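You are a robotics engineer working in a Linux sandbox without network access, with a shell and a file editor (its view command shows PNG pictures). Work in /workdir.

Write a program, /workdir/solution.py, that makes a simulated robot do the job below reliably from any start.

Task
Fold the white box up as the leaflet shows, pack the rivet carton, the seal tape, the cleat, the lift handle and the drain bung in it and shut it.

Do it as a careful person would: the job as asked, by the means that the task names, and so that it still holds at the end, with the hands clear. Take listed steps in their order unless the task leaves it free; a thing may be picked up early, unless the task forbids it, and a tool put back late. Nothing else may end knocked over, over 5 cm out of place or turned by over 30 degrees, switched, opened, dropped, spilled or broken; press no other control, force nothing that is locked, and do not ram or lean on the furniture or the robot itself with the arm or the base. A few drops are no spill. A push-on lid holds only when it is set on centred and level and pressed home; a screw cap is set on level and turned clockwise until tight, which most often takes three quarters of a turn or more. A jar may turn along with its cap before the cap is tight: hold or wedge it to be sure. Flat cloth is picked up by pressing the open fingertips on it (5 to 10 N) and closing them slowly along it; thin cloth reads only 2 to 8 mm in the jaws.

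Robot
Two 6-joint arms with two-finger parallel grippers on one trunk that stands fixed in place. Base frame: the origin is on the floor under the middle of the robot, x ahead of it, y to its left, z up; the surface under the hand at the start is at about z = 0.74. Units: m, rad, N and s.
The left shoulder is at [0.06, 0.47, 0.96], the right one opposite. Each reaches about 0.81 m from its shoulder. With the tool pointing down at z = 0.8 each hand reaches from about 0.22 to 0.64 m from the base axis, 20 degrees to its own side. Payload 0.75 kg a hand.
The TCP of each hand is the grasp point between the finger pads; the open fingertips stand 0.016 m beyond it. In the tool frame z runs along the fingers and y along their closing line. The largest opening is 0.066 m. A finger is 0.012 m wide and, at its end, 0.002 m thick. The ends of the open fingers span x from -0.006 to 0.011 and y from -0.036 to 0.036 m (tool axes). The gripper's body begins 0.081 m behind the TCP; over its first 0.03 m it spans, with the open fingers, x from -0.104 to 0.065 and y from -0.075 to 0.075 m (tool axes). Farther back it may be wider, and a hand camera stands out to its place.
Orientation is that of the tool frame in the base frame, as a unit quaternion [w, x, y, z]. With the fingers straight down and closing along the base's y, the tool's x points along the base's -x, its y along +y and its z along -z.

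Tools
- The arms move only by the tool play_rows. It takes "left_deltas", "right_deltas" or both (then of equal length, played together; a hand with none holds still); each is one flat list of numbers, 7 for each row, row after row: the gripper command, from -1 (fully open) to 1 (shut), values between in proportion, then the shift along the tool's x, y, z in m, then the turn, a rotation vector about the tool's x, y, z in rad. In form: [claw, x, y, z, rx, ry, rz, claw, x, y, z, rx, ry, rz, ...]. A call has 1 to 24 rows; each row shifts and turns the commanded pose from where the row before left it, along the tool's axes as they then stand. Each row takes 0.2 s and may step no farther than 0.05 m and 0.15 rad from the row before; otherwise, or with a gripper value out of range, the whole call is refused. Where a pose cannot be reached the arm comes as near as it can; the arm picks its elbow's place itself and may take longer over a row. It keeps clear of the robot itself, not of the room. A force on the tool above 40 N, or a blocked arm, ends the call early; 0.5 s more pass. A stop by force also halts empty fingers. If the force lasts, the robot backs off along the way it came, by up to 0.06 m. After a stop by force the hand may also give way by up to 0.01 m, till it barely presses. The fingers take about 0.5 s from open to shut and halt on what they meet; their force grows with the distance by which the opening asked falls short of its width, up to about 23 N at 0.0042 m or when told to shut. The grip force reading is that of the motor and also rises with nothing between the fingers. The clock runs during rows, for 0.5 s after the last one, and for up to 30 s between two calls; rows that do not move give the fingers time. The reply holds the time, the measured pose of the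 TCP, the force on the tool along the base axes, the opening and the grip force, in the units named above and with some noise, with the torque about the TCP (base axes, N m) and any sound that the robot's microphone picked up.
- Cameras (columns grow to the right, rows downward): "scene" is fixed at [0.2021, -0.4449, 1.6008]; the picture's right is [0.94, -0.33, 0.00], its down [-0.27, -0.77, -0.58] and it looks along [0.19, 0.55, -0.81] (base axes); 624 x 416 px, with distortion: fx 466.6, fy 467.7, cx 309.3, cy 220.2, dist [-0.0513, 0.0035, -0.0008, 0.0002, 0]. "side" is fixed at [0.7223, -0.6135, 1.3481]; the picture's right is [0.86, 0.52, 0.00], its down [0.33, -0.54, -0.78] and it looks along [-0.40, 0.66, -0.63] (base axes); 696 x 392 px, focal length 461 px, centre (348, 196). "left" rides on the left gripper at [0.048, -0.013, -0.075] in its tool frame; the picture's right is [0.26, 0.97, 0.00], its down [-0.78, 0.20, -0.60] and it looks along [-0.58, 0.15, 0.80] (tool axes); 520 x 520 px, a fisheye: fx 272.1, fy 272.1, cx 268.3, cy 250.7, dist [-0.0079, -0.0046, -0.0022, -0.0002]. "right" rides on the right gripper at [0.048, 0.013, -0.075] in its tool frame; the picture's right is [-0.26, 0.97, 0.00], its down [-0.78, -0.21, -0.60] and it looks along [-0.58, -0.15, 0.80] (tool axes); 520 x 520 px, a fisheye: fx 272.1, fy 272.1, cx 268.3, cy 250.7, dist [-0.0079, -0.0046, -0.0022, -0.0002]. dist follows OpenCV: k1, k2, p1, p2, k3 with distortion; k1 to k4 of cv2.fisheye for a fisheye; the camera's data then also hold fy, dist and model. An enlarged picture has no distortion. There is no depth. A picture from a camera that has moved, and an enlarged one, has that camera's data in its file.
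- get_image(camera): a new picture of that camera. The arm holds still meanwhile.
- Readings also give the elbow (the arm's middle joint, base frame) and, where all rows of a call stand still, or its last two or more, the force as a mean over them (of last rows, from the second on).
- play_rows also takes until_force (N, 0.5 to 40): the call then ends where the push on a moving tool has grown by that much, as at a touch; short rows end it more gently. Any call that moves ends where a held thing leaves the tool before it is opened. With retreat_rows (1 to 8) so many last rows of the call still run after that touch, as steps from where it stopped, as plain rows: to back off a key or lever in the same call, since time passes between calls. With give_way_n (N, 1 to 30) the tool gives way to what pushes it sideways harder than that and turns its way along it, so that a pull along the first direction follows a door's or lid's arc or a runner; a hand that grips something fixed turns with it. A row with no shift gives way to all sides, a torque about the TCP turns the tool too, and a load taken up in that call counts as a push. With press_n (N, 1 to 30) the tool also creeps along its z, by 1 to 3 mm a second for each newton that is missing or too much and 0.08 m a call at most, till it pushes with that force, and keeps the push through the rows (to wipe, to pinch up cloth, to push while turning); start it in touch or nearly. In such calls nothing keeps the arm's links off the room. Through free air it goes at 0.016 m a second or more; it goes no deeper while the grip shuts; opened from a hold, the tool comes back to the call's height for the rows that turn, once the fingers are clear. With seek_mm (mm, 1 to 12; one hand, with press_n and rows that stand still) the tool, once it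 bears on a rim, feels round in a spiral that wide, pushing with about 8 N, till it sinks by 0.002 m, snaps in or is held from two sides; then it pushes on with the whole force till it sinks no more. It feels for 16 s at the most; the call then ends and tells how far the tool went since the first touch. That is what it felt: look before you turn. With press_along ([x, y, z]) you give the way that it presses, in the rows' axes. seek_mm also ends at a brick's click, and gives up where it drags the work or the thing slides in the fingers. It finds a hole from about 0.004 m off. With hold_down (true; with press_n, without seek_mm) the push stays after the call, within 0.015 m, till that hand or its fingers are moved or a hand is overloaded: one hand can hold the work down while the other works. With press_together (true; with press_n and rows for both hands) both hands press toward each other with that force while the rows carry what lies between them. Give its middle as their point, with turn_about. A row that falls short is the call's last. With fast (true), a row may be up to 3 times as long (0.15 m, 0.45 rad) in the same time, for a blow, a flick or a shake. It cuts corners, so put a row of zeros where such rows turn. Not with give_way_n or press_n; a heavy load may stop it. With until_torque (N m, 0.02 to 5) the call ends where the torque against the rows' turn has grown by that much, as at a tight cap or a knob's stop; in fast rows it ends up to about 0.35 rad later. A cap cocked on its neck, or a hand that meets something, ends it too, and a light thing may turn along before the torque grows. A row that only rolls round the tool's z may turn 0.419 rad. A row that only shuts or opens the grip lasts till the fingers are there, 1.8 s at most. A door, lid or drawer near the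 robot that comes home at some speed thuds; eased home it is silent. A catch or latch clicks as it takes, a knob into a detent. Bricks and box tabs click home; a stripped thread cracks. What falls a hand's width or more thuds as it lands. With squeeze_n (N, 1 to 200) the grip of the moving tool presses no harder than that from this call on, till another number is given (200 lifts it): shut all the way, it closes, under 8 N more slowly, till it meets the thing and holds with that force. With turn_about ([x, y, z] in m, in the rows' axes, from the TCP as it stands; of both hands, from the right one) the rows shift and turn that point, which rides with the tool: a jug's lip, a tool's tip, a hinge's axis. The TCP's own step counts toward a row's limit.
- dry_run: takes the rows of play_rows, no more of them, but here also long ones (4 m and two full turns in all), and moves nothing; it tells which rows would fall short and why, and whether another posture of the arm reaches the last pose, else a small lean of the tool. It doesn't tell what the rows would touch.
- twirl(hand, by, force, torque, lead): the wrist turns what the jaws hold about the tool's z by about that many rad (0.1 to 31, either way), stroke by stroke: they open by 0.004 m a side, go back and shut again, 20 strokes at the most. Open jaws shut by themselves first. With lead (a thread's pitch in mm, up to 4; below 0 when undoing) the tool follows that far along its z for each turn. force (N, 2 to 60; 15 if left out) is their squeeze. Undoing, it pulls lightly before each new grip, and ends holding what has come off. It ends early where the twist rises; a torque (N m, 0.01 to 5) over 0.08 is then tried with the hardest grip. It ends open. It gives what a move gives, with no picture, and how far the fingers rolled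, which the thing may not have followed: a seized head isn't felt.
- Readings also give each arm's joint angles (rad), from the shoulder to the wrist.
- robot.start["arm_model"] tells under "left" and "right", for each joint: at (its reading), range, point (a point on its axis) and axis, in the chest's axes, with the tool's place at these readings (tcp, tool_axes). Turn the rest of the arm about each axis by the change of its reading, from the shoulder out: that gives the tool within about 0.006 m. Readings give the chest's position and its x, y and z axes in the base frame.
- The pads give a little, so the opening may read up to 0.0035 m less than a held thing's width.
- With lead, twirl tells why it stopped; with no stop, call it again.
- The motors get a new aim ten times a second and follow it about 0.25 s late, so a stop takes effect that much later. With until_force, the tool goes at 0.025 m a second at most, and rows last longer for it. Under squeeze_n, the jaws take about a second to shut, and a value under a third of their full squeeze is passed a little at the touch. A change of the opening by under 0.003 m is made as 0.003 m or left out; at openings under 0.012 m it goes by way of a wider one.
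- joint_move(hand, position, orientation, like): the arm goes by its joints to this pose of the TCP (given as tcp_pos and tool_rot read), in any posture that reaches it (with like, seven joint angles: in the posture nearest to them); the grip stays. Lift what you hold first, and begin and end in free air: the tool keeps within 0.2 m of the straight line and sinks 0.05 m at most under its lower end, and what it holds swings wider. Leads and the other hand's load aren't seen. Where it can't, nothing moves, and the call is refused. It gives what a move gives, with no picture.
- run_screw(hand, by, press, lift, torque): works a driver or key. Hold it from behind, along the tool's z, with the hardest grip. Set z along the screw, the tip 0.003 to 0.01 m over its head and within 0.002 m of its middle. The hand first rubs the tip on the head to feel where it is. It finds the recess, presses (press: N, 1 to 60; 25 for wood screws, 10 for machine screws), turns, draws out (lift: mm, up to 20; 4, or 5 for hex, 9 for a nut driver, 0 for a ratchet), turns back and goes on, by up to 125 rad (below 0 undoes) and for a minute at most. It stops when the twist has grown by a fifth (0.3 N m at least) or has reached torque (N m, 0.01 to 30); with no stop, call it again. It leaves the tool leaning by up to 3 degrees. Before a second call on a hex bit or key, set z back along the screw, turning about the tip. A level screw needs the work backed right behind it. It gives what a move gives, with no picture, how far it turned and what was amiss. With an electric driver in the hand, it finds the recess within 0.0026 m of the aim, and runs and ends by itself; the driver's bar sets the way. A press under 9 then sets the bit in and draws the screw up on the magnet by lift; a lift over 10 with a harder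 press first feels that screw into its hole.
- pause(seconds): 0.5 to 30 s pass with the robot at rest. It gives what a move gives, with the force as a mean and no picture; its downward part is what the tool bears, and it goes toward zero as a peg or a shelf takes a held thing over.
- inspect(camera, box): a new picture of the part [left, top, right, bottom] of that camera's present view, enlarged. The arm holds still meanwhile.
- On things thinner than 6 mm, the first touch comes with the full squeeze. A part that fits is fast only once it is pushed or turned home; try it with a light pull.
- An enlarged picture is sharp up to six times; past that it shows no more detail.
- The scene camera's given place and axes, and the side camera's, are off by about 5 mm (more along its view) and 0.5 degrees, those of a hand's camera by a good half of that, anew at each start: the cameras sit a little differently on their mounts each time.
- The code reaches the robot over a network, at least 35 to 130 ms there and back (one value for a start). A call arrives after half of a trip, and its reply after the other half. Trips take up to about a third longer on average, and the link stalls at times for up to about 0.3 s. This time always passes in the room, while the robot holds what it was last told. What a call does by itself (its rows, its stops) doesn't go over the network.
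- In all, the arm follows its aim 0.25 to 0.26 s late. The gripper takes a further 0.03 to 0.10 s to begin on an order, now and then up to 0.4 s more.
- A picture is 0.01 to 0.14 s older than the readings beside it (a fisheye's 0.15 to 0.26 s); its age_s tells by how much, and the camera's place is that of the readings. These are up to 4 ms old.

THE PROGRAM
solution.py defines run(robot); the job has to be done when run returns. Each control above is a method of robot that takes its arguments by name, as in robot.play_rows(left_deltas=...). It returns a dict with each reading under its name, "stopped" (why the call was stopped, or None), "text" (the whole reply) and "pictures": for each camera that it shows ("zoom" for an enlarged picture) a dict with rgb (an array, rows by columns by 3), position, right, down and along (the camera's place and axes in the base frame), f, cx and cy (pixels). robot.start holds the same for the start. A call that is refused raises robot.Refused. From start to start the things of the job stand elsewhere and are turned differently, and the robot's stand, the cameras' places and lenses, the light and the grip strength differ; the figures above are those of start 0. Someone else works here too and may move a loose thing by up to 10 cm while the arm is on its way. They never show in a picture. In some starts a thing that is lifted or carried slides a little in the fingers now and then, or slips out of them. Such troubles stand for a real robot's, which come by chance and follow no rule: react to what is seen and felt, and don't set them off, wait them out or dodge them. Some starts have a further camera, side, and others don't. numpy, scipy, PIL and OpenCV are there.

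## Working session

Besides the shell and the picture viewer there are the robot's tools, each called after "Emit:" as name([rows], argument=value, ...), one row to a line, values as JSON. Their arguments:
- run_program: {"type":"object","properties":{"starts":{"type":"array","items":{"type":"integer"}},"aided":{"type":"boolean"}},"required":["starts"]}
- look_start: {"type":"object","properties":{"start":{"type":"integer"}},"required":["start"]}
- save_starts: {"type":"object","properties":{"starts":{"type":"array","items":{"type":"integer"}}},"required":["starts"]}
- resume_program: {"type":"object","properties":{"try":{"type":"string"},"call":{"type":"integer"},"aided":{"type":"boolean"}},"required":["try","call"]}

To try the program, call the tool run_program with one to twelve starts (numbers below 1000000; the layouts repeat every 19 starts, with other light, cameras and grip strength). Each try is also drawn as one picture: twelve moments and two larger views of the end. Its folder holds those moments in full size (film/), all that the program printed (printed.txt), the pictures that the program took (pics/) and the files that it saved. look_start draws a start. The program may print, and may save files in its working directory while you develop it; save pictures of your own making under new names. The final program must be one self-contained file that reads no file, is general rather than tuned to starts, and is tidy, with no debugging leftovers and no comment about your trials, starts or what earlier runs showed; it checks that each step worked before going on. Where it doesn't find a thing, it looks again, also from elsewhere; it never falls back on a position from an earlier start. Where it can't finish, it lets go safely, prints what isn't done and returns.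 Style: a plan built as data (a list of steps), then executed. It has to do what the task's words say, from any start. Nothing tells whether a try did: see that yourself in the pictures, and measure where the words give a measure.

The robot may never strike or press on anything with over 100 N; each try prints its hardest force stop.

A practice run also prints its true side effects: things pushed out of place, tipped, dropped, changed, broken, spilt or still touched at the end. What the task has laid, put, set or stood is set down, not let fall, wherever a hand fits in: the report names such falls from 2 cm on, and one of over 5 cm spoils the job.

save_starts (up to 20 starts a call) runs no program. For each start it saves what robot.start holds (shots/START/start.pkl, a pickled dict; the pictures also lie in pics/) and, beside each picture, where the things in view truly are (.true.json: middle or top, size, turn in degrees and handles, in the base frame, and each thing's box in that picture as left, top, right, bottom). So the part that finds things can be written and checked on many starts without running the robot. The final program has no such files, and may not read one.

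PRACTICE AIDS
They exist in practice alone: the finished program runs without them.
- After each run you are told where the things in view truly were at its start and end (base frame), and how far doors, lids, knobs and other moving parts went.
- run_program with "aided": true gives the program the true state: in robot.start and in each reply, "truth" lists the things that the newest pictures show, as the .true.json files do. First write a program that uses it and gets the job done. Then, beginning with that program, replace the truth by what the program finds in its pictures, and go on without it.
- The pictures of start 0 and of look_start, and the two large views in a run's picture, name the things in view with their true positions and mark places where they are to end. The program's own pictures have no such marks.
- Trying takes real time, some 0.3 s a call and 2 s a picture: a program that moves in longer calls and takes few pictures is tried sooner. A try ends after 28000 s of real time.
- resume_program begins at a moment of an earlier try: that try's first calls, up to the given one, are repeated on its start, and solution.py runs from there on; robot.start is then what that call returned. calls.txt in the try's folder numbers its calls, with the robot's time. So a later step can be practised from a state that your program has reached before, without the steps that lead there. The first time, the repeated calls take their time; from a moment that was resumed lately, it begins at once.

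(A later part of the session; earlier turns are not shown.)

Emit:
run_program(starts=[333,349,353,354,355,356])

```text
start 333: the program ran to its end; ended at 1280 s after 730 calls; force stops 0; side effects: none; picture: runs/130_start333/film.png
truly, at the start (base frame, m): white box middle [0.361, 0.203, 0.741], turned 33.0 degrees; rivet carton middle [0.633, -0.126, 0.75], turned 114.0 degrees; white box inside top [0.36, 0.205, 0.743], turned 33.0 degrees; seal tape middle [0.407, -0.085, 0.749], turned -85.0 degrees; cleat middle [0.513, -0.008, 0.749], turned 67.0 degrees; lift handle middle [0.262, -0.1, 0.75], turned -104.0 degrees; drain bung middle [0.391, -0.158, 0.75], turned -30.0 degrees; white box left side middle [0.255, 0.135, 0.741], turned to 0.0 degrees (shut 90.0, open 0.0); white box front wall middle [0.416, 0.118, 0.741], turned to -0.0 degrees (shut 90.0, open 0.0); white box back wall middle [0.306, 0.288, 0.741], turned to -0.0 degrees (shut 90.0, open 0.0); white box left front ear middle [0.31, 0.049, 0.741], turned to -0.0 degrees (shut 90.0, open 0.0); white box left back ear middle [0.2, 0.22, 0.741], turned to 0.0 degrees (shut 90.0, open 0.0); lamp rocker middle [0.37, -0.33, 0.759], turned -87.0 degrees; white box wall top middle [0.431, 0.095, 0.741], turned to -0.0 degrees (shut 90.0, open 0.0); white box inner wall middle [0.445, 0.071, 0.741], turned to -0.0 degrees (shut 90.0, open 0.0); white box right side middle [0.467, 0.271, 0.741], turned to 0.0 degrees (shut 90.0, open 0.0)
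truly, at the end (base frame, m): white box middle [0.328, 0.083, 0.741], turned -1.0 degrees; rivet carton middle [0.359, 0.082, 0.753], turned 88.0 degrees; white box inside top [0.328, 0.085, 0.743], turned -1.0 degrees; seal tape middle [0.305, 0.058, 0.752], turned 135.0 degrees; cleat middle [0.263, 0.083, 0.752], turned 88.0 degrees; lift handle middle [0.394, 0.087, 0.753], turned 89.0 degrees; drain bung middle [0.307, 0.112, 0.753], turned 89.0 degrees; lamp rocker middle [0.37, -0.386, 0.759], turned -94.0 degrees; lamp rocker middle [0.37, -0.442, 0.759], turned -88.0 degrees; lamp rocker middle [0.37, -0.33, 0.759], turned -87.0 degrees; horn rocker middle [0.37, -0.498, 0.759], turned -92.0 degrees; power outlet barrel middle [0.455, -0.42, 0.76], turned -90.0 degrees; voltmeter middle [0.455, -0.345, 0.754], turned -86.0 degrees; main switch grip middle [0.455, -0.488, 0.756], turned -96.0 degrees; cube relay middle [0.53, -0.421, 0.758], turned -93.0 degrees; cube relay middle [0.53, -0.355, 0.758], turned -85.0 degrees
truly, parts that move: white box left side turns from 90 (shut) to 0 (open) degrees: 0 at the start, 0 to 143.6 on the way, 89 at the end; white box front wall turns from 90 (shut) to 0 (open) degrees: -0 at the start, -2.5 to 90.6 on the way, 89.4 at the end; white box back wall turns from 90 (shut) to 0 (open) degrees: -0 at the start, -1 to 90.5 on the way, 87.5 at the end; white box left front ear turns from 90 (shut) to 0 (open) degrees: -0 at the start, -15.9 to 154.6 on the way, 89.6 at the end; white box left back ear turns from 90 (shut) to 0 (open) degrees: 0 at the start, -16.2 to 154.9 on the way, 89.4 at the end; white box wall top turns from 90 (shut) to 0 (open) degrees: -0 at the start, -0.2 to 97.3 on the way, 87.9 at the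 end; white box inner wall turns from 90 (shut) to 0 (open) degrees: -0 at the start, -0 to 110 on the way, 91.2 at the end; white box right side turns from 90 (shut) to 0 (open) degrees: 0 at the start, -0.2 to 149 on the way, 89.8 at the end
Done: find the blank and the things
Done: fold the far side up (attempt 3)
Done: fold the near side up
Done: fold the near back ear in
Done: fold the far back ear in
Done: fold the far front ear in
Done: fold the near front ear in
Done: raise the front wall
Done: roll the inner wall over
Done: press the tabs home
Done: lift the lid off the table
Done: fold the far wing
Done: crease the far wing
Done: fold the near wing
Done: crease the near wing
Done: fold the flap
Done: bring the tray near the things
Done: pack the rivet carton
Done: pack the seal tape
Done: pack the cleat
Done: pack the lift handle
Done: pack the drain bung
Done: shut the lid
Done: take the hands away

start 349: the program ran to its end; ended at 910 s after 510 calls; force stops 0; side effects: none; picture: runs/130_start349/film.png
truly, at the start (base frame, m): white box middle [0.354, 0.163, 0.741], turned 20.0 degrees; rivet carton middle [0.525, -0.121, 0.75], turned 4.0 degrees; white box inside top [0.353, 0.165, 0.743], turned 20.0 degrees; seal tape middle [0.54, -0.244, 0.749], turned -53.0 degrees; cleat middle [0.602, -0.03, 0.749], turned 145.0 degrees; lift handle middle [0.435, -0.082, 0.75], turned -31.0 degrees; drain bung middle [0.323, -0.115, 0.75], turned 19.0 degrees; white box front wall middle [0.388, 0.068, 0.741], turned to -0.0 degrees (shut 90.0, open 0.0); lamp rocker middle [0.37, -0.33, 0.759], turned -87.0 degrees; white box left side middle [0.235, 0.121, 0.741], turned to 0.0 degrees (shut 90.0, open 0.0); white box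 wall top middle [0.397, 0.042, 0.741], turned to -0.0 degrees (shut 90.0, open 0.0); white box left front ear middle [0.269, 0.025, 0.741], turned to -0.0 degrees (shut 90.0, open 0.0); white box back wall middle [0.32, 0.259, 0.741], turned to -0.0 degrees (shut 90.0, open 0.0); white box inner wall middle [0.406, 0.016, 0.741], turned to -0.0 degrees (shut 90.0, open 0.0); voltmeter middle [0.455, -0.345, 0.754], turned -86.0 degrees; white box left back ear middle [0.201, 0.216, 0.741], turned to 0.0 degrees (shut 90.0, open 0.0)
truly, at the end (base frame, m): white box middle [0.324, 0.056, 0.741], turned 8.0 degrees; rivet carton middle [0.352, 0.06, 0.753], turned 96.0 degrees; white box inside top [0.324, 0.057, 0.743], turned 8.0 degrees; seal tape middle [0.308, 0.032, 0.752], turned 172.0 degrees; cleat middle [0.26, 0.045, 0.752], turned -82.0 degrees; lift handle middle [0.39, 0.067, 0.753], turned -83.0 degrees; drain bung middle [0.296, 0.085, 0.753], turned 98.0 degrees; lamp rocker middle [0.37, -0.386, 0.759], turned -94.0 degrees; lamp rocker middle [0.37, -0.442, 0.759], turned -88.0 degrees; lamp rocker middle [0.37, -0.33, 0.759], turned -87.0 degrees; horn rocker middle [0.37, -0.498, 0.759], turned -92.0 degrees; power outlet barrel middle [0.455, -0.42, 0.76], turned -90.0 degrees; voltmeter middle [0.455, -0.345, 0.754], turned -86.0 degrees; main switch grip middle [0.455, -0.488, 0.756], turned -96.0 degrees; cube relay middle [0.53, -0.421, 0.758], turned -93.0 degrees; cube relay middle [0.53, -0.355, 0.758], turned -85.0 degrees
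truly, parts that move: white box front wall turns from 90 (shut) to 0 (open) degrees: -0 at the start, -2.8 to 90.5 on the way, 89.4 at the end; white box left side turns from 90 (shut) to 0 (open) degrees: 0 at the start, 0 to 149.8 on the way, 89.3 at the end; white box wall top turns from 90 (shut) to 0 (open) degrees: -0 at the start, -0.1 to 97.4 on the way, 91.2 at the end; white box left front ear turns from 90 (shut) to 0 (open) degrees: -0 at the start, -32.4 to 152.6 on the way, 89.6 at the end; white box back wall turns from 90 (shut) to 0 (open) degrees: -0 at the start, -1 to 90.6 on the way, 87.5 at the end; white box inner wall turns from 90 (shut) to 0 (open) degrees: -0 at the start, -0 to 110.3 on the way, 88 at the end; white box left back ear turns from 90 (shut) to 0 (open) degrees: 0 at the start, -32.9 to 154.6 on the way, 86 at the end; white box lid flap turns from 90 (shut) to 0 (open) degrees: 0 at the start, -12.5 to 117.7 on the way, 86.4 at the end
Done: find the blank and the things
Done: fold the far side up
Done: fold the near side up
Done: fold the near back ear in
Done: fold the far back ear in
Done: fold the far front ear in
Done: fold the near front ear in
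Done: raise the front wall
Done: roll the inner wall over
Done: press the tabs home
Done: lift the lid off the table
Done: fold the far wing
Done: crease the far wing
Done: fold the near wing
Done: crease the near wing
Done: fold the flap
Done: bring the tray near the things
Done: pack the rivet carton
Done: pack the seal tape
Done: pack the cleat
Done: pack the lift handle
Done: pack the drain bung
Done: shut the lid
Done: take the hands away

start 353: the program ran to its end; ended at 1108 s after 644 calls; force stops 0; side effects: none; picture: runs/130_start353/film.png
truly, at the start (base frame, m): white box middle [0.436, 0.242, 0.741], turned 36.0 degrees; rivet carton middle [0.559, 0.044, 0.75], turned -89.0 degrees; white box inside top [0.435, 0.244, 0.743], turned 36.0 degrees; seal tape middle [0.622, -0.07, 0.749], turned -14.0 degrees; cleat middle [0.489, -0.026, 0.749], turned 74.0 degrees; lift handle middle [0.269, 0.053, 0.75], turned -88.0 degrees; drain bung middle [0.295, -0.041, 0.75], turned -7.0 degrees; white box left side middle [0.334, 0.168, 0.741], turned to 0.0 degrees (shut 90.0, open 0.0); white box left back ear middle [0.275, 0.249, 0.741], turned to 0.0 degrees (shut 90.0, open 0.0); white box back wall middle [0.376, 0.324, 0.741], turned to -0.0 degrees (shut 90.0, open 0.0); white box left front ear middle [0.395, 0.085, 0.741], turned to -0.0 degrees (shut 90.0, open 0.0); white box front wall middle [0.496, 0.161, 0.741], turned to -0.0 degrees (shut 90.0, open 0.0); white box wall top middle [0.512, 0.138, 0.741], turned to -0.0 degrees (shut 90.0, open 0.0); white box left lid wing middle [0.224, 0.336, 0.741], turned to 0.0 degrees (shut 90.0, open 0.0); white box lid middle [0.319, 0.402, 0.741], turned to 0.0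 degrees (shut 90.0, open 0.0); white box inner wall middle [0.528, 0.116, 0.741], turned to -0.0 degrees (shut 90.0, open 0.0)
truly, at the end (base frame, m): white box middle [0.378, 0.218, 0.741], turned -1.0 degrees; rivet carton middle [0.407, 0.223, 0.753], turned -90.0 degrees; white box inside top [0.378, 0.22, 0.743], turned -1.0 degrees; seal tape middle [0.357, 0.196, 0.752], turned 152.0 degrees; lift handle middle [0.446, 0.217, 0.753], turned -90.0 degrees; drain bung middle [0.355, 0.25, 0.753], turned 90.0 degrees; horn rocker middle [0.37, -0.398, 0.759], turned -92.0 degrees; lamp rocker middle [0.37, -0.342, 0.759], turned -88.0 degrees; white box left back ear middle [0.304, 0.292, 0.766], turned to 89.4 degrees (shut 90.0, open 0.0); lamp rocker middle [0.37, -0.286, 0.759], turned -94.0 degrees; white box back wall middle [0.378, 0.296, 0.766], turned to 87.6 degrees (shut 90.0, open 0.0); main switch grip middle [0.455, -0.388, 0.756], turned -96.0 degrees; lamp rocker middle [0.37, -0.23, 0.759], turned -87.0 degrees; white box left lid wing middle [0.281, 0.224, 0.769], turned to 90.8 degrees (shut 90.0, open 0.0); power outlet barrel middle [0.455, -0.32, 0.76], turned -90.0 degrees; white box lid middle [0.378, 0.225, 0.788], turned to 94.7 degrees (shut 90.0, open 0.0)
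truly, parts that move: white box left side turns from 90 (shut) to 0 (open) degrees: 0 at the start, 0 to 150.6 on the way, 89.7 at the end; white box left back ear turns from 90 (shut) to 0 (open) degrees: 0 at the start, -36 to 154.9 on the way, 89.4 at the end; white box back wall turns from 90 (shut) to 0 (open) degrees: -0 at the start, -1 to 90.5 on the way, 87.6 at the end; white box left front ear turns from 90 (shut) to 0 (open) degrees: -0 at the start, -35.6 to 152.7 on the way, 89.6 at the end; white box front wall turns from 90 (shut) to 0 (open) degrees: -0 at the start, -2.2 to 90.7 on the way, 89.4 at the end; white box wall top turns from 90 (shut) to 0 (open) degrees: -0 at the start, -0.1 to 97.3 on the way, 91 at the end; white box left lid wing turns from 90 (shut) to 0 (open) degrees: 0 at the start, 0 to 165.5 on the way, 90.8 at the end; white box lid turns from 90 (shut) to 0 (open) degrees: 0 at the start, -1.2 to 94.7 on the way, 94.7 at the end
Done: find the blank and the things
Done: fold the far side up
Done: fold the near side up
Done: fold the near back ear in
Done: fold the far back ear in
Done: fold the far front ear in
Done: fold the near front ear in
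Done: raise the front wall
Done: roll the inner wall over
Done: press the tabs home
Done: lift the lid off the table
Done: fold the far wing
Done: crease the far wing
Done: fold the near wing
Done: crease the near wing
Done: fold the flap
Done: bring the tray near the things
Done: pack the rivet carton
Done: pack the seal tape
Done: pack the cleat
Done: pack the lift handle
Done: pack the drain bung
Done: shut the lid
Done: take the hands away

start 354: the program ran to its end; ended at 894 s after 502 calls; force stops 0; side effects: none; picture: runs/130_start354/film.png
truly, at the start (base frame, m): white box middle [0.414, 0.213, 0.741], turned 1.0 degrees; rivet carton middle [0.304, -0.219, 0.75], turned -29.0 degrees; white box inside top [0.414, 0.214, 0.743], turned 1.0 degrees; seal tape middle [0.539, -0.081, 0.749], turned -146.0 degrees; cleat middle [0.554, -0.271, 0.749], turned 38.0 degrees; lift handle middle [0.353, -0.049, 0.75], turned 119.0 degrees; drain bung middle [0.443, -0.11, 0.75], turned -19.0 degrees; white box left front ear middle [0.29, 0.108, 0.741], turned to -0.0 degrees (shut 90.0, open 0.0); white box front wall middle [0.416, 0.111, 0.741], turned to -0.0 degrees (shut 90.0, open 0.0); white box wall top middle [0.417, 0.083, 0.741], turned to -0.0 degrees (shut 90.0, open 0.0); white box inner wall middle [0.418, 0.056, 0.741], turned to -0.0 degrees (shut 90.0, open 0.0); white box left side middle [0.288, 0.21, 0.741], turned to 0.0 degrees (shut 90.0, open 0.0); lamp rocker middle [0.37, -0.33, 0.759], turned -87.0 degrees; white box right front ear middle [0.542, 0.113, 0.741], turned to -0.0 degrees (shut 90.0, open 0.0); white box left back ear middle [0.286, 0.311, 0.741], turned to 0.0 degrees (shut 90.0,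 open 0.0); lamp rocker middle [0.37, -0.386, 0.759], turned -94.0 degrees
truly, at the end (base frame, m): white box middle [0.342, 0.111, 0.741], turned -12.0 degrees; rivet carton middle [0.37, 0.102, 0.753], turned -102.0 degrees; white box inside top [0.343, 0.112, 0.743], turned -12.0 degrees; seal tape middle [0.314, 0.093, 0.752], turned -134.0 degrees; cleat middle [0.281, 0.124, 0.752], turned 78.0 degrees; lift handle middle [0.403, 0.09, 0.753], turned 77.0 degrees; drain bung middle [0.328, 0.146, 0.753], turned 78.0 degrees; lamp rocker middle [0.37, -0.386, 0.759], turned -94.0 degrees; lamp rocker middle [0.37, -0.442, 0.759], turned -88.0 degrees; lamp rocker middle [0.37, -0.33, 0.759], turned -87.0 degrees; horn rocker middle [0.37, -0.498, 0.759], turned -92.0 degrees; power outlet barrel middle [0.455, -0.42, 0.76], turned -90.0 degrees; voltmeter middle [0.455, -0.345, 0.754], turned -86.0 degrees; main switch grip middle [0.455, -0.488, 0.756], turned -96.0 degrees; white box left back ear middle [0.285, 0.198, 0.766], turned to 89.4 degrees (shut 90.0, open 0.0); cube relay middle [0.53, -0.421, 0.758], turned -93.0 degrees
truly, parts that move: white box left front ear turns from 90 (shut) to 0 (open) degrees: -0 at the start, -34.7 to 153.9 on the way, 89.6 at the end; white box front wall turns from 90 (shut) to 0 (open) degrees: -0 at the start, -1.1 to 90.9 on the way, 89.4 at the end; white box wall top turns from 90 (shut) to 0 (open) degrees: -0 at the start, -0.1 to 97.3 on the way, 91.3 at the end; white box inner wall turns from 90 (shut) to 0 (open) degrees: -0 at the start, -0 to 110 on the way, 87.8 at the end; white box left side turns from 90 (shut) to 0 (open) degrees: 0 at the start, 0 to 150.5 on the way, 89.8 at the end; white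 box right front ear turns from 90 (shut) to 0 (open) degrees: -0 at the start, -22.8 to 153.2 on the way, 89.6 at the end; white box left back ear turns from 90 (shut) to 0 (open) degrees: 0 at the start, -35.1 to 152.6 on the way, 89.4 at the end; white box left lid wing turns from 90 (shut) to 0 (open) degrees: 0 at the start, 0 to 163.5 on the way, 92.9 at the end
Done: find the blank and the things
Done: fold the far side up
Done: fold the near side up
Done: fold the near back ear in
Done: fold the far back ear in
Done: fold the far front ear in
Done: fold the near front ear in
Done: raise the front wall
Done: roll the inner wall over
Done: press the tabs home
Done: lift the lid off the table
Done: fold the far wing
Done: crease the far wing
Done: fold the near wing
Done: crease the near wing
Done: fold the flap
Done: bring the tray near the things
Done: pack the rivet carton
Done: pack the seal tape
Done: pack the cleat
Done: pack the lift handle
Done: pack the drain bung
Done: shut the lid
Done: take the hands away

start 355: the program ran to its end; ended at 970 s after 531 calls; force stops 0; side effects: none; picture: runs/130_start355/film.png
truly, at the start (base frame, m): white box middle [0.35, 0.149, 0.741], turned -11.0 degrees; rivet carton middle [0.335, -0.312, 0.75], turned -141.0 degrees; white box inside top [0.35, 0.15, 0.743], turned -11.0 degrees; seal tape middle [0.479, -0.23, 0.749], turned 99.0 degrees; cleat middle [0.541, -0.03, 0.749], turned -68.0 degrees; lift handle middle [0.427, -0.1, 0.75], turned 81.0 degrees; drain bung middle [0.326, -0.186, 0.75], turned -30.0 degrees; lamp rocker middle [0.32, -0.38, 0.759], turned -87.0 degrees; voltmeter middle [0.405, -0.395, 0.754], turned -86.0 degrees; white box front wall middle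 [0.331, 0.049, 0.741], turned to -0.0 degrees (shut 90.0, open 0.0); cube relay middle [0.48, -0.405, 0.758], turned -85.0 degrees; white box wall top middle [0.326, 0.022, 0.741], turned to -0.0 degrees (shut 90.0, open 0.0); lamp rocker middle [0.32, -0.436, 0.759], turned -94.0 degrees; white box inner wall middle [0.321, -0.005, 0.741], turned to -0.0 degrees (shut 90.0, open 0.0); power outlet barrel middle [0.405, -0.47, 0.76], turned -90.0 degrees; white box right front ear middle [0.454, 0.025, 0.741], turned to -0.0 degrees (shut 90.0, open 0.0)
truly, at the end (base frame, m): white box middle [0.337, 0.068, 0.741], turned -3.0 degrees; rivet carton middle [0.368, 0.069, 0.753], turned 88.0 degrees; white box inside top [0.337, 0.07, 0.743], turned -3.0 degrees; seal tape middle [0.319, 0.044, 0.752], turned -63.0 degrees; cleat middle [0.272, 0.07, 0.752], turned -91.0 degrees; lift handle middle [0.405, 0.065, 0.753], turned 87.0 degrees; drain bung middle [0.314, 0.098, 0.753], turned 87.0 degrees; lamp rocker middle [0.32, -0.38, 0.759], turned -87.0 degrees; lamp rocker middle [0.32, -0.436, 0.759], turned -94.0 degrees; lamp rocker middle [0.32, -0.492, 0.759], turned -88.0 degrees; voltmeter middle [0.405, -0.395, 0.754], turned -86.0 degrees; power outlet barrel middle [0.405, -0.47, 0.76], turned -90.0 degrees; horn rocker middle [0.32, -0.548, 0.759], turned -92.0 degrees; main switch grip middle [0.405, -0.538, 0.756], turned -96.0 degrees; cube relay middle [0.48, -0.405, 0.758], turned -85.0 degrees; cube relay middle [0.48, -0.471, 0.758], turned -93.0 degrees
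truly, parts that move: white box front wall turns from 90 (shut) to 0 (open) degrees: -0 at the start, -1.3 to 90.7 on the way, 89.4 at the end; white box wall top turns from 90 (shut) to 0 (open) degrees: -0 at the start, -0.1 to 97.4 on the way, 90.2 at the end; white box inner wall turns from 90 (shut) to 0 (open) degrees: -0 at the start, -0 to 111 on the way, 88.9 at the end; white box right front ear turns from 90 (shut) to 0 (open) degrees: -0 at the start, -24.9 to 154.8 on the way, 89.6 at the end; white box left lid wing turns from 90 (shut) to 0 (open) degrees: 0 at the start, 0 to 164.8 on the way, 92.5 at the end; white box back wall turns from 90 (shut) to 0 (open) degrees: -0 at the start, -1 to 90.5 on the way, 87.5 at the end; white box lid turns from 90 (shut) to 0 (open) degrees: 0 at the start, -2.5 to 94 on the way, 94 at the end; white box left back ear turns from 90 (shut) to 0 (open) degrees: 0 at the start, -25.3 to 155.3 on the way, 86.4 at the end
Done: find the blank and the things
Done: fold the far side up
Done: fold the near side up
Done: fold the near back ear in
Done: fold the far back ear in
Done: fold the far front ear in
Done: fold the near front ear in
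Done: raise the front wall
Done: roll the inner wall over
Done: press the tabs home
Done: lift the lid off the table
Done: fold the far wing
Done: crease the far wing
Done: fold the near wing
Done: crease the near wing
Done: fold the flap
Done: bring the tray near the things
Done: pack the rivet carton
Done: pack the seal tape
Done: pack the cleat
Done: pack the lift handle
Done: pack the drain bung
Done: shut the lid
Done: take the hands away

start 356: the program ran to its end; ended at 932 s after 510 calls; force stops 0; side effects: none; picture: runs/130_start356/film.png
truly, at the start (base frame, m): white box middle [0.423, 0.274, 0.741], turned -19.0 degrees; rivet carton middle [0.64, 0.089, 0.75], turned 65.0 degrees; white box inside top [0.423, 0.276, 0.743], turned -19.0 degrees; seal tape middle [0.5, 0.009, 0.749], turned 42.0 degrees; cleat middle [0.401, -0.061, 0.749], turned -170.0 degrees; lift handle middle [0.431, -0.177, 0.75], turned 175.0 degrees; drain bung middle [0.538, -0.121, 0.75], turned -26.0 degrees; white box front wall middle [0.391, 0.178, 0.741], turned to -0.0 degrees (shut 90.0, open 0.0); white box left front ear middle [0.271, 0.217, 0.741], turned to -0.0 degrees (shut 90.0, open 0.0); white box wall top middle [0.382, 0.152, 0.741], turned to -0.0 degrees (shut 90.0, open 0.0); white box left side middle [0.303, 0.315, 0.741], turned to 0.0 degrees (shut 90.0, open 0.0); white box inner wall middle [0.373, 0.126, 0.741], turned to -0.0 degrees (shut 90.0, open 0.0); lamp rocker middle [0.42, -0.23, 0.759], turned -87.0 degrees; white box back wall middle [0.455, 0.37, 0.741], turned to -0.0 degrees (shut 90.0, open 0.0); white box left back ear middle [0.336, 0.41, 0.741], turned to 0.0 degrees (shut 90.0, open 0.0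); white box right front ear middle [0.51, 0.137, 0.741], turned to -0.0 degrees (shut 90.0, open 0.0)
truly, at the end (base frame, m): white box middle [0.348, 0.101, 0.741], turned -12.0 degrees; rivet carton middle [0.377, 0.095, 0.753], turned 78.0 degrees; white box inside top [0.348, 0.103, 0.743], turned -12.0 degrees; seal tape middle [0.319, 0.08, 0.752], turned 162.0 degrees; cleat middle [0.284, 0.111, 0.752], turned -104.0 degrees; lift handle middle [0.412, 0.082, 0.753], turned 78.0 degrees; drain bung middle [0.336, 0.131, 0.753], turned 77.0 degrees; horn rocker middle [0.42, -0.398, 0.759], turned -92.0 degrees; lamp rocker middle [0.42, -0.342, 0.759], turned -88.0 degrees; lamp rocker middle [0.42, -0.286, 0.759], turned -94.0 degrees; lamp rocker middle [0.42, -0.23, 0.759], turned -87.0 degrees; main switch grip middle [0.505, -0.388, 0.756], turned -96.0 degrees; white box left back ear middle [0.291, 0.188, 0.766], turned to 89.4 degrees (shut 90.0, open 0.0); power outlet barrel middle [0.505, -0.32, 0.76], turned -90.0 degrees; white box back wall middle [0.364, 0.177, 0.766], turned to 87.5 degrees (shut 90.0, open 0.0); voltmeter middle [0.505, -0.245, 0.754], turned -86.0 degrees
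truly, parts that move: white box front wall turns from 90 (shut) to 0 (open) degrees: -0 at the start, -2.8 to 90.8 on the way, 89.4 at the end; white box left front ear turns from 90 (shut) to 0 (open) degrees: -0 at the start, -28.4 to 153.4 on the way, 89.6 at the end; white box wall top turns from 90 (shut) to 0 (open) degrees: -0 at the start, -0.1 to 97.4 on the way, 92.6 at the end; white box left side turns from 90 (shut) to 0 (open) degrees: 0 at the start, 0 to 148.6 on the way, 90 at the end; white box inner wall turns from 90 (shut) to 0 (open) degrees: -0 at the start, -0 to 110.2 on the way, 86.6 at the end; white box back wall turns from 90 (shut) to 0 (open) degrees: -0 at the start, -1.6 to 90.5 on the way, 87.5 at the end; white box left back ear turns from 90 (shut) to 0 (open) degrees: 0 at the start, -28.7 to 154.1 on the way, 89.4 at the end; white box right front ear turns from 90 (shut) to 0 (open) degrees: -0 at the start, -21.3 to 151.5 on the way, 89.6 at the end
Done: find the blank and the things
Done: fold the far side up
Done: fold the near side up
Done: fold the near back ear in
Done: fold the far back ear in
Done: fold the far front ear in
Done: fold the near front ear in
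Done: raise the front wall
Done: roll the inner wall over
Done: press the tabs home
Done: lift the lid off the table
Done: fold the far wing
Done: crease the far wing
Done: fold the near wing
Done: crease the near wing
Done: fold the flap
Done: bring the tray near the things
Done: pack the rivet carton
Done: pack the seal tape
Done: pack the cleat
Done: pack the lift handle
Done: pack the drain bung
Done: shut the lid
Done: take the hands away
```

```bash
cd /workdir && cmp solution.py /tmp/solution_130.py && wc -l solution.py && python3 dev/mont.py 3 400 $(for s in 333 349 353 354 355 356; do ls runs/130_start$s/pics/*_zoom.png | tail -1; done)
```

```text
2213 solution.py
```

View /workdir/pics/a.png

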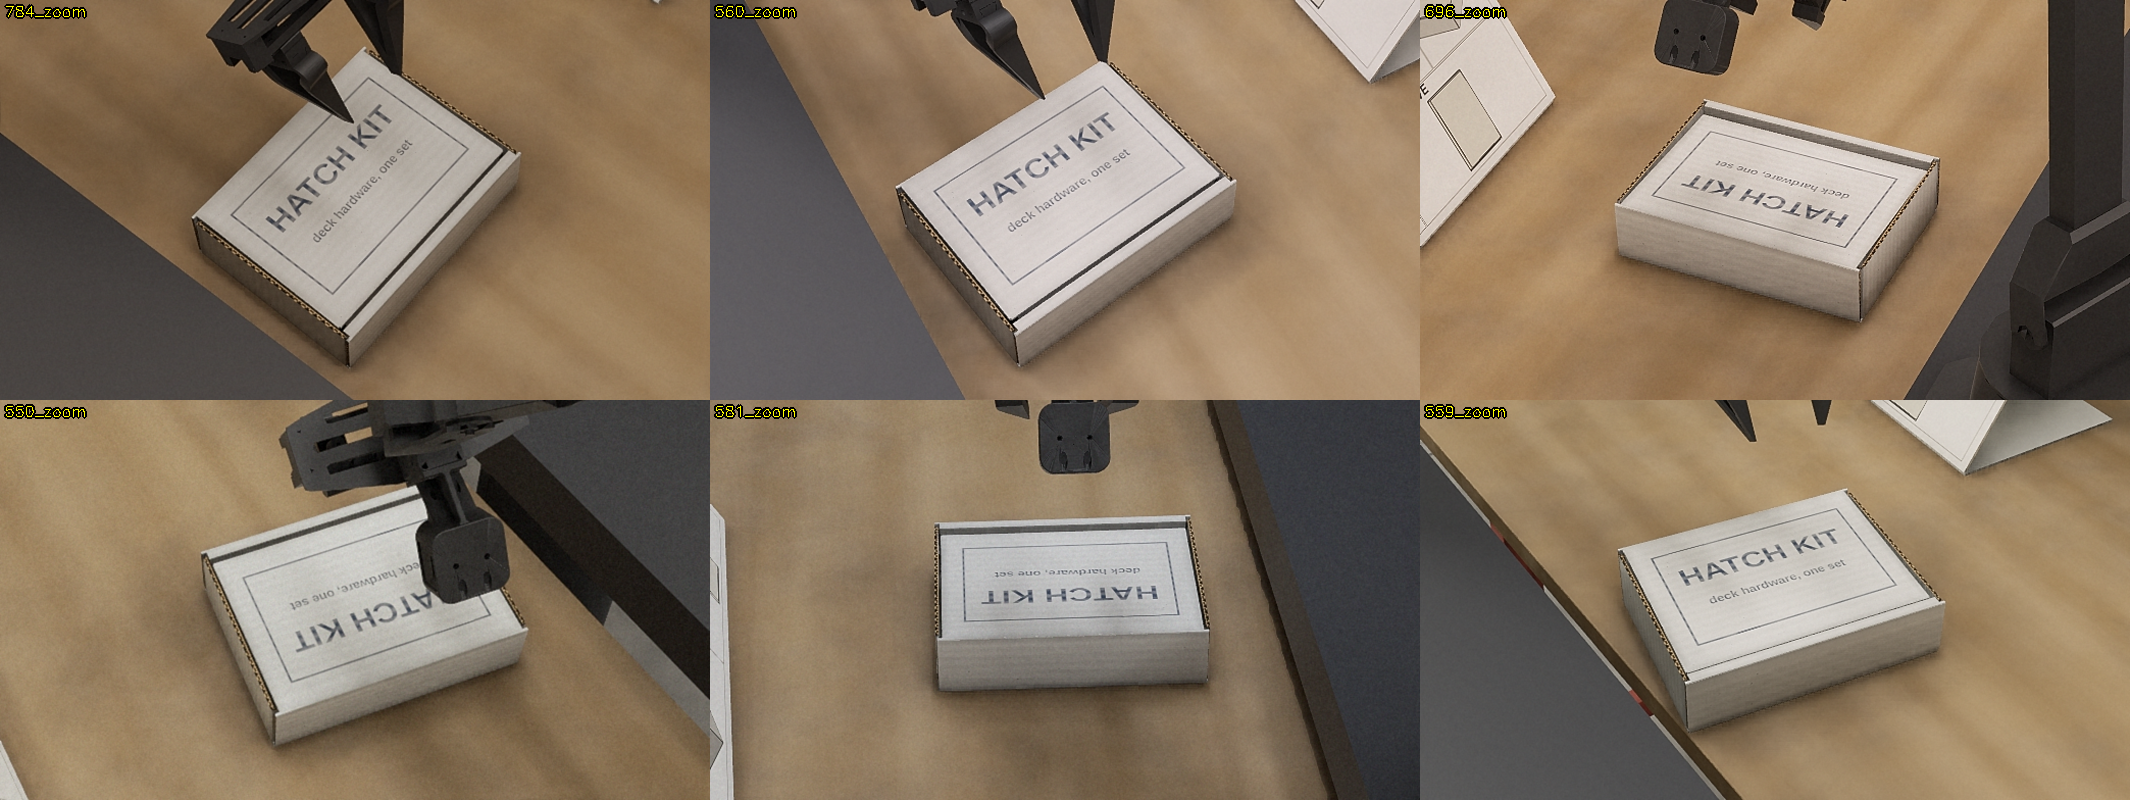

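Emit:
run_program(starts=[358,359,360,361,362,363,364,365,366,367])

```text
start 358: the program ran to its end; ended at 963 s after 545 calls; force stops 0; side effects: none; picture: runs/131_start358/film.png
truly, at the start (base frame, m): white box middle [0.38, 0.1, 0.741], turned -15.0 degrees; rivet carton middle [0.636, -0.178, 0.75], turned 83.0 degrees; white box inside top [0.38, 0.101, 0.743], turned -15.0 degrees; seal tape middle [0.312, -0.163, 0.749], turned -89.0 degrees; cleat middle [0.502, -0.126, 0.749], turned 120.0 degrees; lift handle middle [0.607, -0.09, 0.75], turned 157.0 degrees; drain bung middle [0.421, -0.116, 0.75], turned 7.0 degrees; white box front wall middle [0.354, 0.002, 0.741], turned to -0.0 degrees (shut 90.0, open 0.0); lamp rocker middle [0.37, -0.33, 0.759], turned -87.0 degrees; white box left side middle [0.258, 0.132, 0.741], turned to 0.0 degrees (shut 90.0, open 0.0); white box wall top middle [0.347, -0.025, 0.741], turned to -0.0 degrees (shut 90.0, open 0.0); white box left front ear middle [0.232, 0.033, 0.741], turned to -0.0 degrees (shut 90.0, open 0.0); white box back wall middle [0.406, 0.198, 0.741], turned to -0.0 degrees (shut 90.0, open 0.0); white box inner wall middle [0.34, -0.051, 0.741], turned to -0.0 degrees (shut 90.0, open 0.0); voltmeter middle [0.455, -0.345, 0.754], turned -86.0 degrees; white box right side middle [0.502, 0.068, 0.741], turned to 0.0 degrees (shut 90.0, open 0.0)
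truly, at the end (base frame, m): white box middle [0.339, 0.071, 0.741], turned -10.0 degrees; rivet carton middle [0.369, 0.07, 0.753], turned 81.0 degrees; white box inside top [0.339, 0.073, 0.743], turned -10.0 degrees; seal tape middle [0.315, 0.055, 0.752], turned 144.0 degrees; cleat middle [0.274, 0.085, 0.752], turned -100.0 degrees; lift handle middle [0.401, 0.063, 0.753], turned -100.0 degrees; drain bung middle [0.321, 0.108, 0.753], turned 80.0 degrees; lamp rocker middle [0.37, -0.386, 0.759], turned -94.0 degrees; lamp rocker middle [0.37, -0.442, 0.759], turned -88.0 degrees; lamp rocker middle [0.37, -0.33, 0.759], turned -87.0 degrees; horn rocker middle [0.37, -0.498, 0.759], turned -92.0 degrees; power outlet barrel middle [0.455, -0.42, 0.76], turned -90.0 degrees; voltmeter middle [0.455, -0.345, 0.754], turned -86.0 degrees; main switch grip middle [0.455, -0.488, 0.756], turned -96.0 degrees; cube relay middle [0.53, -0.421, 0.758], turned -93.0 degrees; cube relay middle [0.53, -0.355, 0.758], turned -85.0 degrees
truly, parts that move: white box front wall turns from 90 (shut) to 0 (open) degrees: -0 at the start, -3.5 to 91.5 on the way, 89.4 at the end; white box left side turns from 90 (shut) to 0 (open) degrees: 0 at the start, 0 to 146.8 on the way, 89.7 at the end; white box wall top turns from 90 (shut) to 0 (open) degrees: -0 at the start, -0.1 to 97.4 on the way, 89.3 at the end; white box left front ear turns from 90 (shut) to 0 (open) degrees: -0 at the start, -23.8 to 154.1 on the way, 89.6 at the end; white box back wall turns from 90 (shut) to 0 (open) degrees: -0 at the start, -1.1 to 90.5 on the way, 87.6 at the end; white box inner wall turns from 90 (shut) to 0 (open) degrees: -0 at the start, -0 to 110.1 on the way, 89.9 at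 the end; white box right side turns from 90 (shut) to 0 (open) degrees: 0 at the start, 0 to 146.7 on the way, 89.7 at the end; white box left lid wing turns from 90 (shut) to 0 (open) degrees: 0 at the start, 0 to 163.5 on the way, 92.7 at the end
Done: find the blank and the things
Done: fold the far side up
Done: fold the near side up
Done: fold the near back ear in
Done: fold the far back ear in
Done: fold the far front ear in
Done: fold the near front ear in
Done: raise the front wall
Done: roll the inner wall over
Done: press the tabs home
Done: lift the lid off the table
Done: fold the far wing
Done: crease the far wing
Done: fold the near wing
Done: crease the near wing
Done: fold the flap
Done: bring the tray near the things
Done: pack the rivet carton
Done: pack the seal tape
Done: pack the cleat
Done: pack the lift handle
Done: pack the drain bung
Done: shut the lid
Done: take the hands away

start 359: the program ran to its end; ended at 881 s after 491 calls; force stops 0; side effects: none; picture: runs/131_start359/film.png
truly, at the start (base frame, m): white box middle [0.331, 0.182, 0.741], turned 34.0 degrees; rivet carton middle [0.511, -0.04, 0.75], turned 90.0 degrees; white box inside top [0.33, 0.183, 0.743], turned 34.0 degrees; seal tape middle [0.504, -0.235, 0.749], turned 27.0 degrees; cleat middle [0.569, -0.125, 0.749], turned 178.0 degrees; lift handle middle [0.417, -0.062, 0.75], turned 60.0 degrees; drain bung middle [0.411, -0.205, 0.75], turned -23.0 degrees; white box front wall middle [0.387, 0.098, 0.741], turned to -0.0 degrees (shut 90.0, open 0.0); white box wall top middle [0.403, 0.074, 0.741], turned to -0.0 degrees (shut 90.0, open 0.0); white box left front ear middle [0.283, 0.026, 0.741], turned to -0.0 degrees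 (shut 90.0, open 0.0); white box left side middle [0.226, 0.111, 0.741], turned to 0.0 degrees (shut 90.0, open 0.0); white box inner wall middle [0.418, 0.052, 0.741], turned to -0.0 degrees (shut 90.0, open 0.0); white box back wall middle [0.275, 0.266, 0.741], turned to -0.0 degrees (shut 90.0, open 0.0); white box right front ear middle [0.493, 0.167, 0.741], turned to -0.0 degrees (shut 90.0, open 0.0); white box right side middle [0.436, 0.252, 0.741], turned to 0.0 degrees (shut 90.0, open 0.0); white box left back ear middle [0.17, 0.195, 0.741], turned to 0.0 degrees (shut 90.0, open 0.0)
truly, at the end (base frame, m): white box middle [0.347, 0.102, 0.741], turned -9.0 degrees; rivet carton middle [0.377, 0.094, 0.753], turned 80.0 degrees; white box inside top [0.347, 0.103, 0.743], turned -9.0 degrees; seal tape middle [0.318, 0.081, 0.752], turned 60.0 degrees; cleat middle [0.284, 0.113, 0.752], turned -99.0 degrees; lift handle middle [0.414, 0.09, 0.753], turned 81.0 degrees; drain bung middle [0.328, 0.133, 0.753], turned 81.0 degrees; lamp rocker middle [0.32, -0.386, 0.759], turned -94.0 degrees; lamp rocker middle [0.32, -0.442, 0.759], turned -88.0 degrees; lamp rocker middle [0.32, -0.33, 0.759], turned -87.0 degrees; horn rocker middle [0.32, -0.498, 0.759], turned -92.0 degrees; power outlet barrel middle [0.405, -0.42, 0.76], turned -90.0 degrees; voltmeter middle [0.405, -0.345, 0.754], turned -86.0 degrees; main switch grip middle [0.405, -0.488, 0.756], turned -96.0 degrees; cube relay middle [0.48, -0.421, 0.758], turned -93.0 degrees; cube relay middle [0.48, -0.355, 0.758], turned -85.0 degrees
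truly, parts that move: white box front wall turns from 90 (shut) to 0 (open) degrees: -0 at the start, -2.5 to 90.6 on the way, 89.4 at the end; white box wall top turns from 90 (shut) to 0 (open) degrees: -0 at the start, -0.1 to 97.5 on the way, 88.5 at the end; white box left front ear turns from 90 (shut) to 0 (open) degrees: -0 at the start, -35.8 to 152.7 on the way, 89.6 at the end; white box left side turns from 90 (shut) to 0 (open) degrees: 0 at the start, 0 to 150.7 on the way, 89.6 at the end; white box inner wall turns from 90 (shut) to 0 (open) degrees: -0 at the start, -0 to 111.5 on the way, 90.7 at the end; white box back wall turns from 90 (shut) to 0 (open) degrees: -0 at the start, -1.1 to 90.5 on the way, 87.5 at the end; white box right front ear turns from 90 (shut) to 0 (open) degrees: -0 at the start, -26.6 to 151.2 on the way, 89.6 at the end; white box right side turns from 90 (shut) to 0 (open) degrees: 0 at the start, -0.1 to 147.7 on the way, 89.8 at the end
Done: find the blank and the things
Done: fold the far side up
Done: fold the near side up
Done: fold the near back ear in
Done: fold the far back ear in
Done: fold the far front ear in
Done: fold the near front ear in
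Done: raise the front wall
Done: roll the inner wall over
Done: press the tabs home
Done: lift the lid off the table
Done: fold the far wing
Done: crease the far wing
Done: fold the near wing
Done: crease the near wing
Done: fold the flap
Done: bring the tray near the things
Done: pack the rivet carton
Done: pack the seal tape
Done: pack the cleat
Done: pack the lift handle
Done: pack the drain bung
Done: shut the lid
Done: take the hands away

start 360: the program ran to its end; ended at 910 s after 511 calls; force stops 0; side effects: none; picture: runs/131_start360/film.png
truly, at the start (base frame, m): white box middle [0.362, 0.187, 0.741], turned 16.0 degrees; rivet carton middle [0.283, -0.16, 0.75], turned -20.0 degrees; white box inside top [0.362, 0.188, 0.743], turned 16.0 degrees; seal tape middle [0.555, -0.169, 0.749], turned 166.0 degrees; cleat middle [0.403, -0.036, 0.749], turned -156.0 degrees; lift handle middle [0.431, -0.117, 0.75], turned -31.0 degrees; drain bung middle [0.292, -0.063, 0.75], turned 0.0 degrees; white box front wall middle [0.391, 0.089, 0.741], turned to -0.0 degrees (shut 90.0, open 0.0); white box left side middle [0.241, 0.151, 0.741], turned to 0.0 degrees (shut 90.0, open 0.0); white box left front ear middle [0.27, 0.053, 0.741], turned to -0.0 degrees (shut 90.0, open 0.0); white box wall top middle [0.399, 0.063, 0.741], turned to -0.0 degrees (shut 90.0, open 0.0); white box inner wall middle [0.407, 0.036, 0.741], turned to -0.0 degrees (shut 90.0, open 0.0); white box back wall middle [0.334, 0.284, 0.741], turned to -0.0 degrees (shut 90.0, open 0.0); white box left back ear middle [0.213, 0.248, 0.741], turned to 0.0 degrees (shut 90.0, open 0.0); lamp rocker middle [0.37, -0.33, 0.759], turned -87.0 degrees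; white box right side middle [0.484, 0.222, 0.741], turned to 0.0 degrees (shut 90.0, open 0.0)
truly, at the end (base frame, m): white box middle [0.342, 0.126, 0.741], turned -2.0 degrees; rivet carton middle [0.371, 0.126, 0.753], turned -93.0 degrees; white box inside top [0.342, 0.127, 0.743], turned -2.0 degrees; seal tape middle [0.321, 0.104, 0.752], turned -171.0 degrees; cleat middle [0.277, 0.129, 0.752], turned -92.0 degrees; lift handle middle [0.407, 0.129, 0.753], turned 88.0 degrees; drain bung middle [0.321, 0.156, 0.753], turned 88.0 degrees; lamp rocker middle [0.37, -0.386, 0.759], turned -94.0 degrees; lamp rocker middle [0.37, -0.442, 0.759], turned -88.0 degrees; lamp rocker middle [0.37, -0.33, 0.759], turned -87.0 degrees; horn rocker middle [0.37, -0.498, 0.759], turned -92.0 degrees; power outlet barrel middle [0.455, -0.42, 0.76], turned -90.0 degrees; voltmeter middle [0.455, -0.345, 0.754], turned -86.0 degrees; main switch grip middle [0.455, -0.488, 0.756], turned -96.0 degrees; white box left back ear middle [0.271, 0.202, 0.766], turned to 89.4 degrees (shut 90.0, open 0.0); white box back wall middle [0.345, 0.203, 0.766], turned to 87.5 degrees (shut 90.0, open 0.0)
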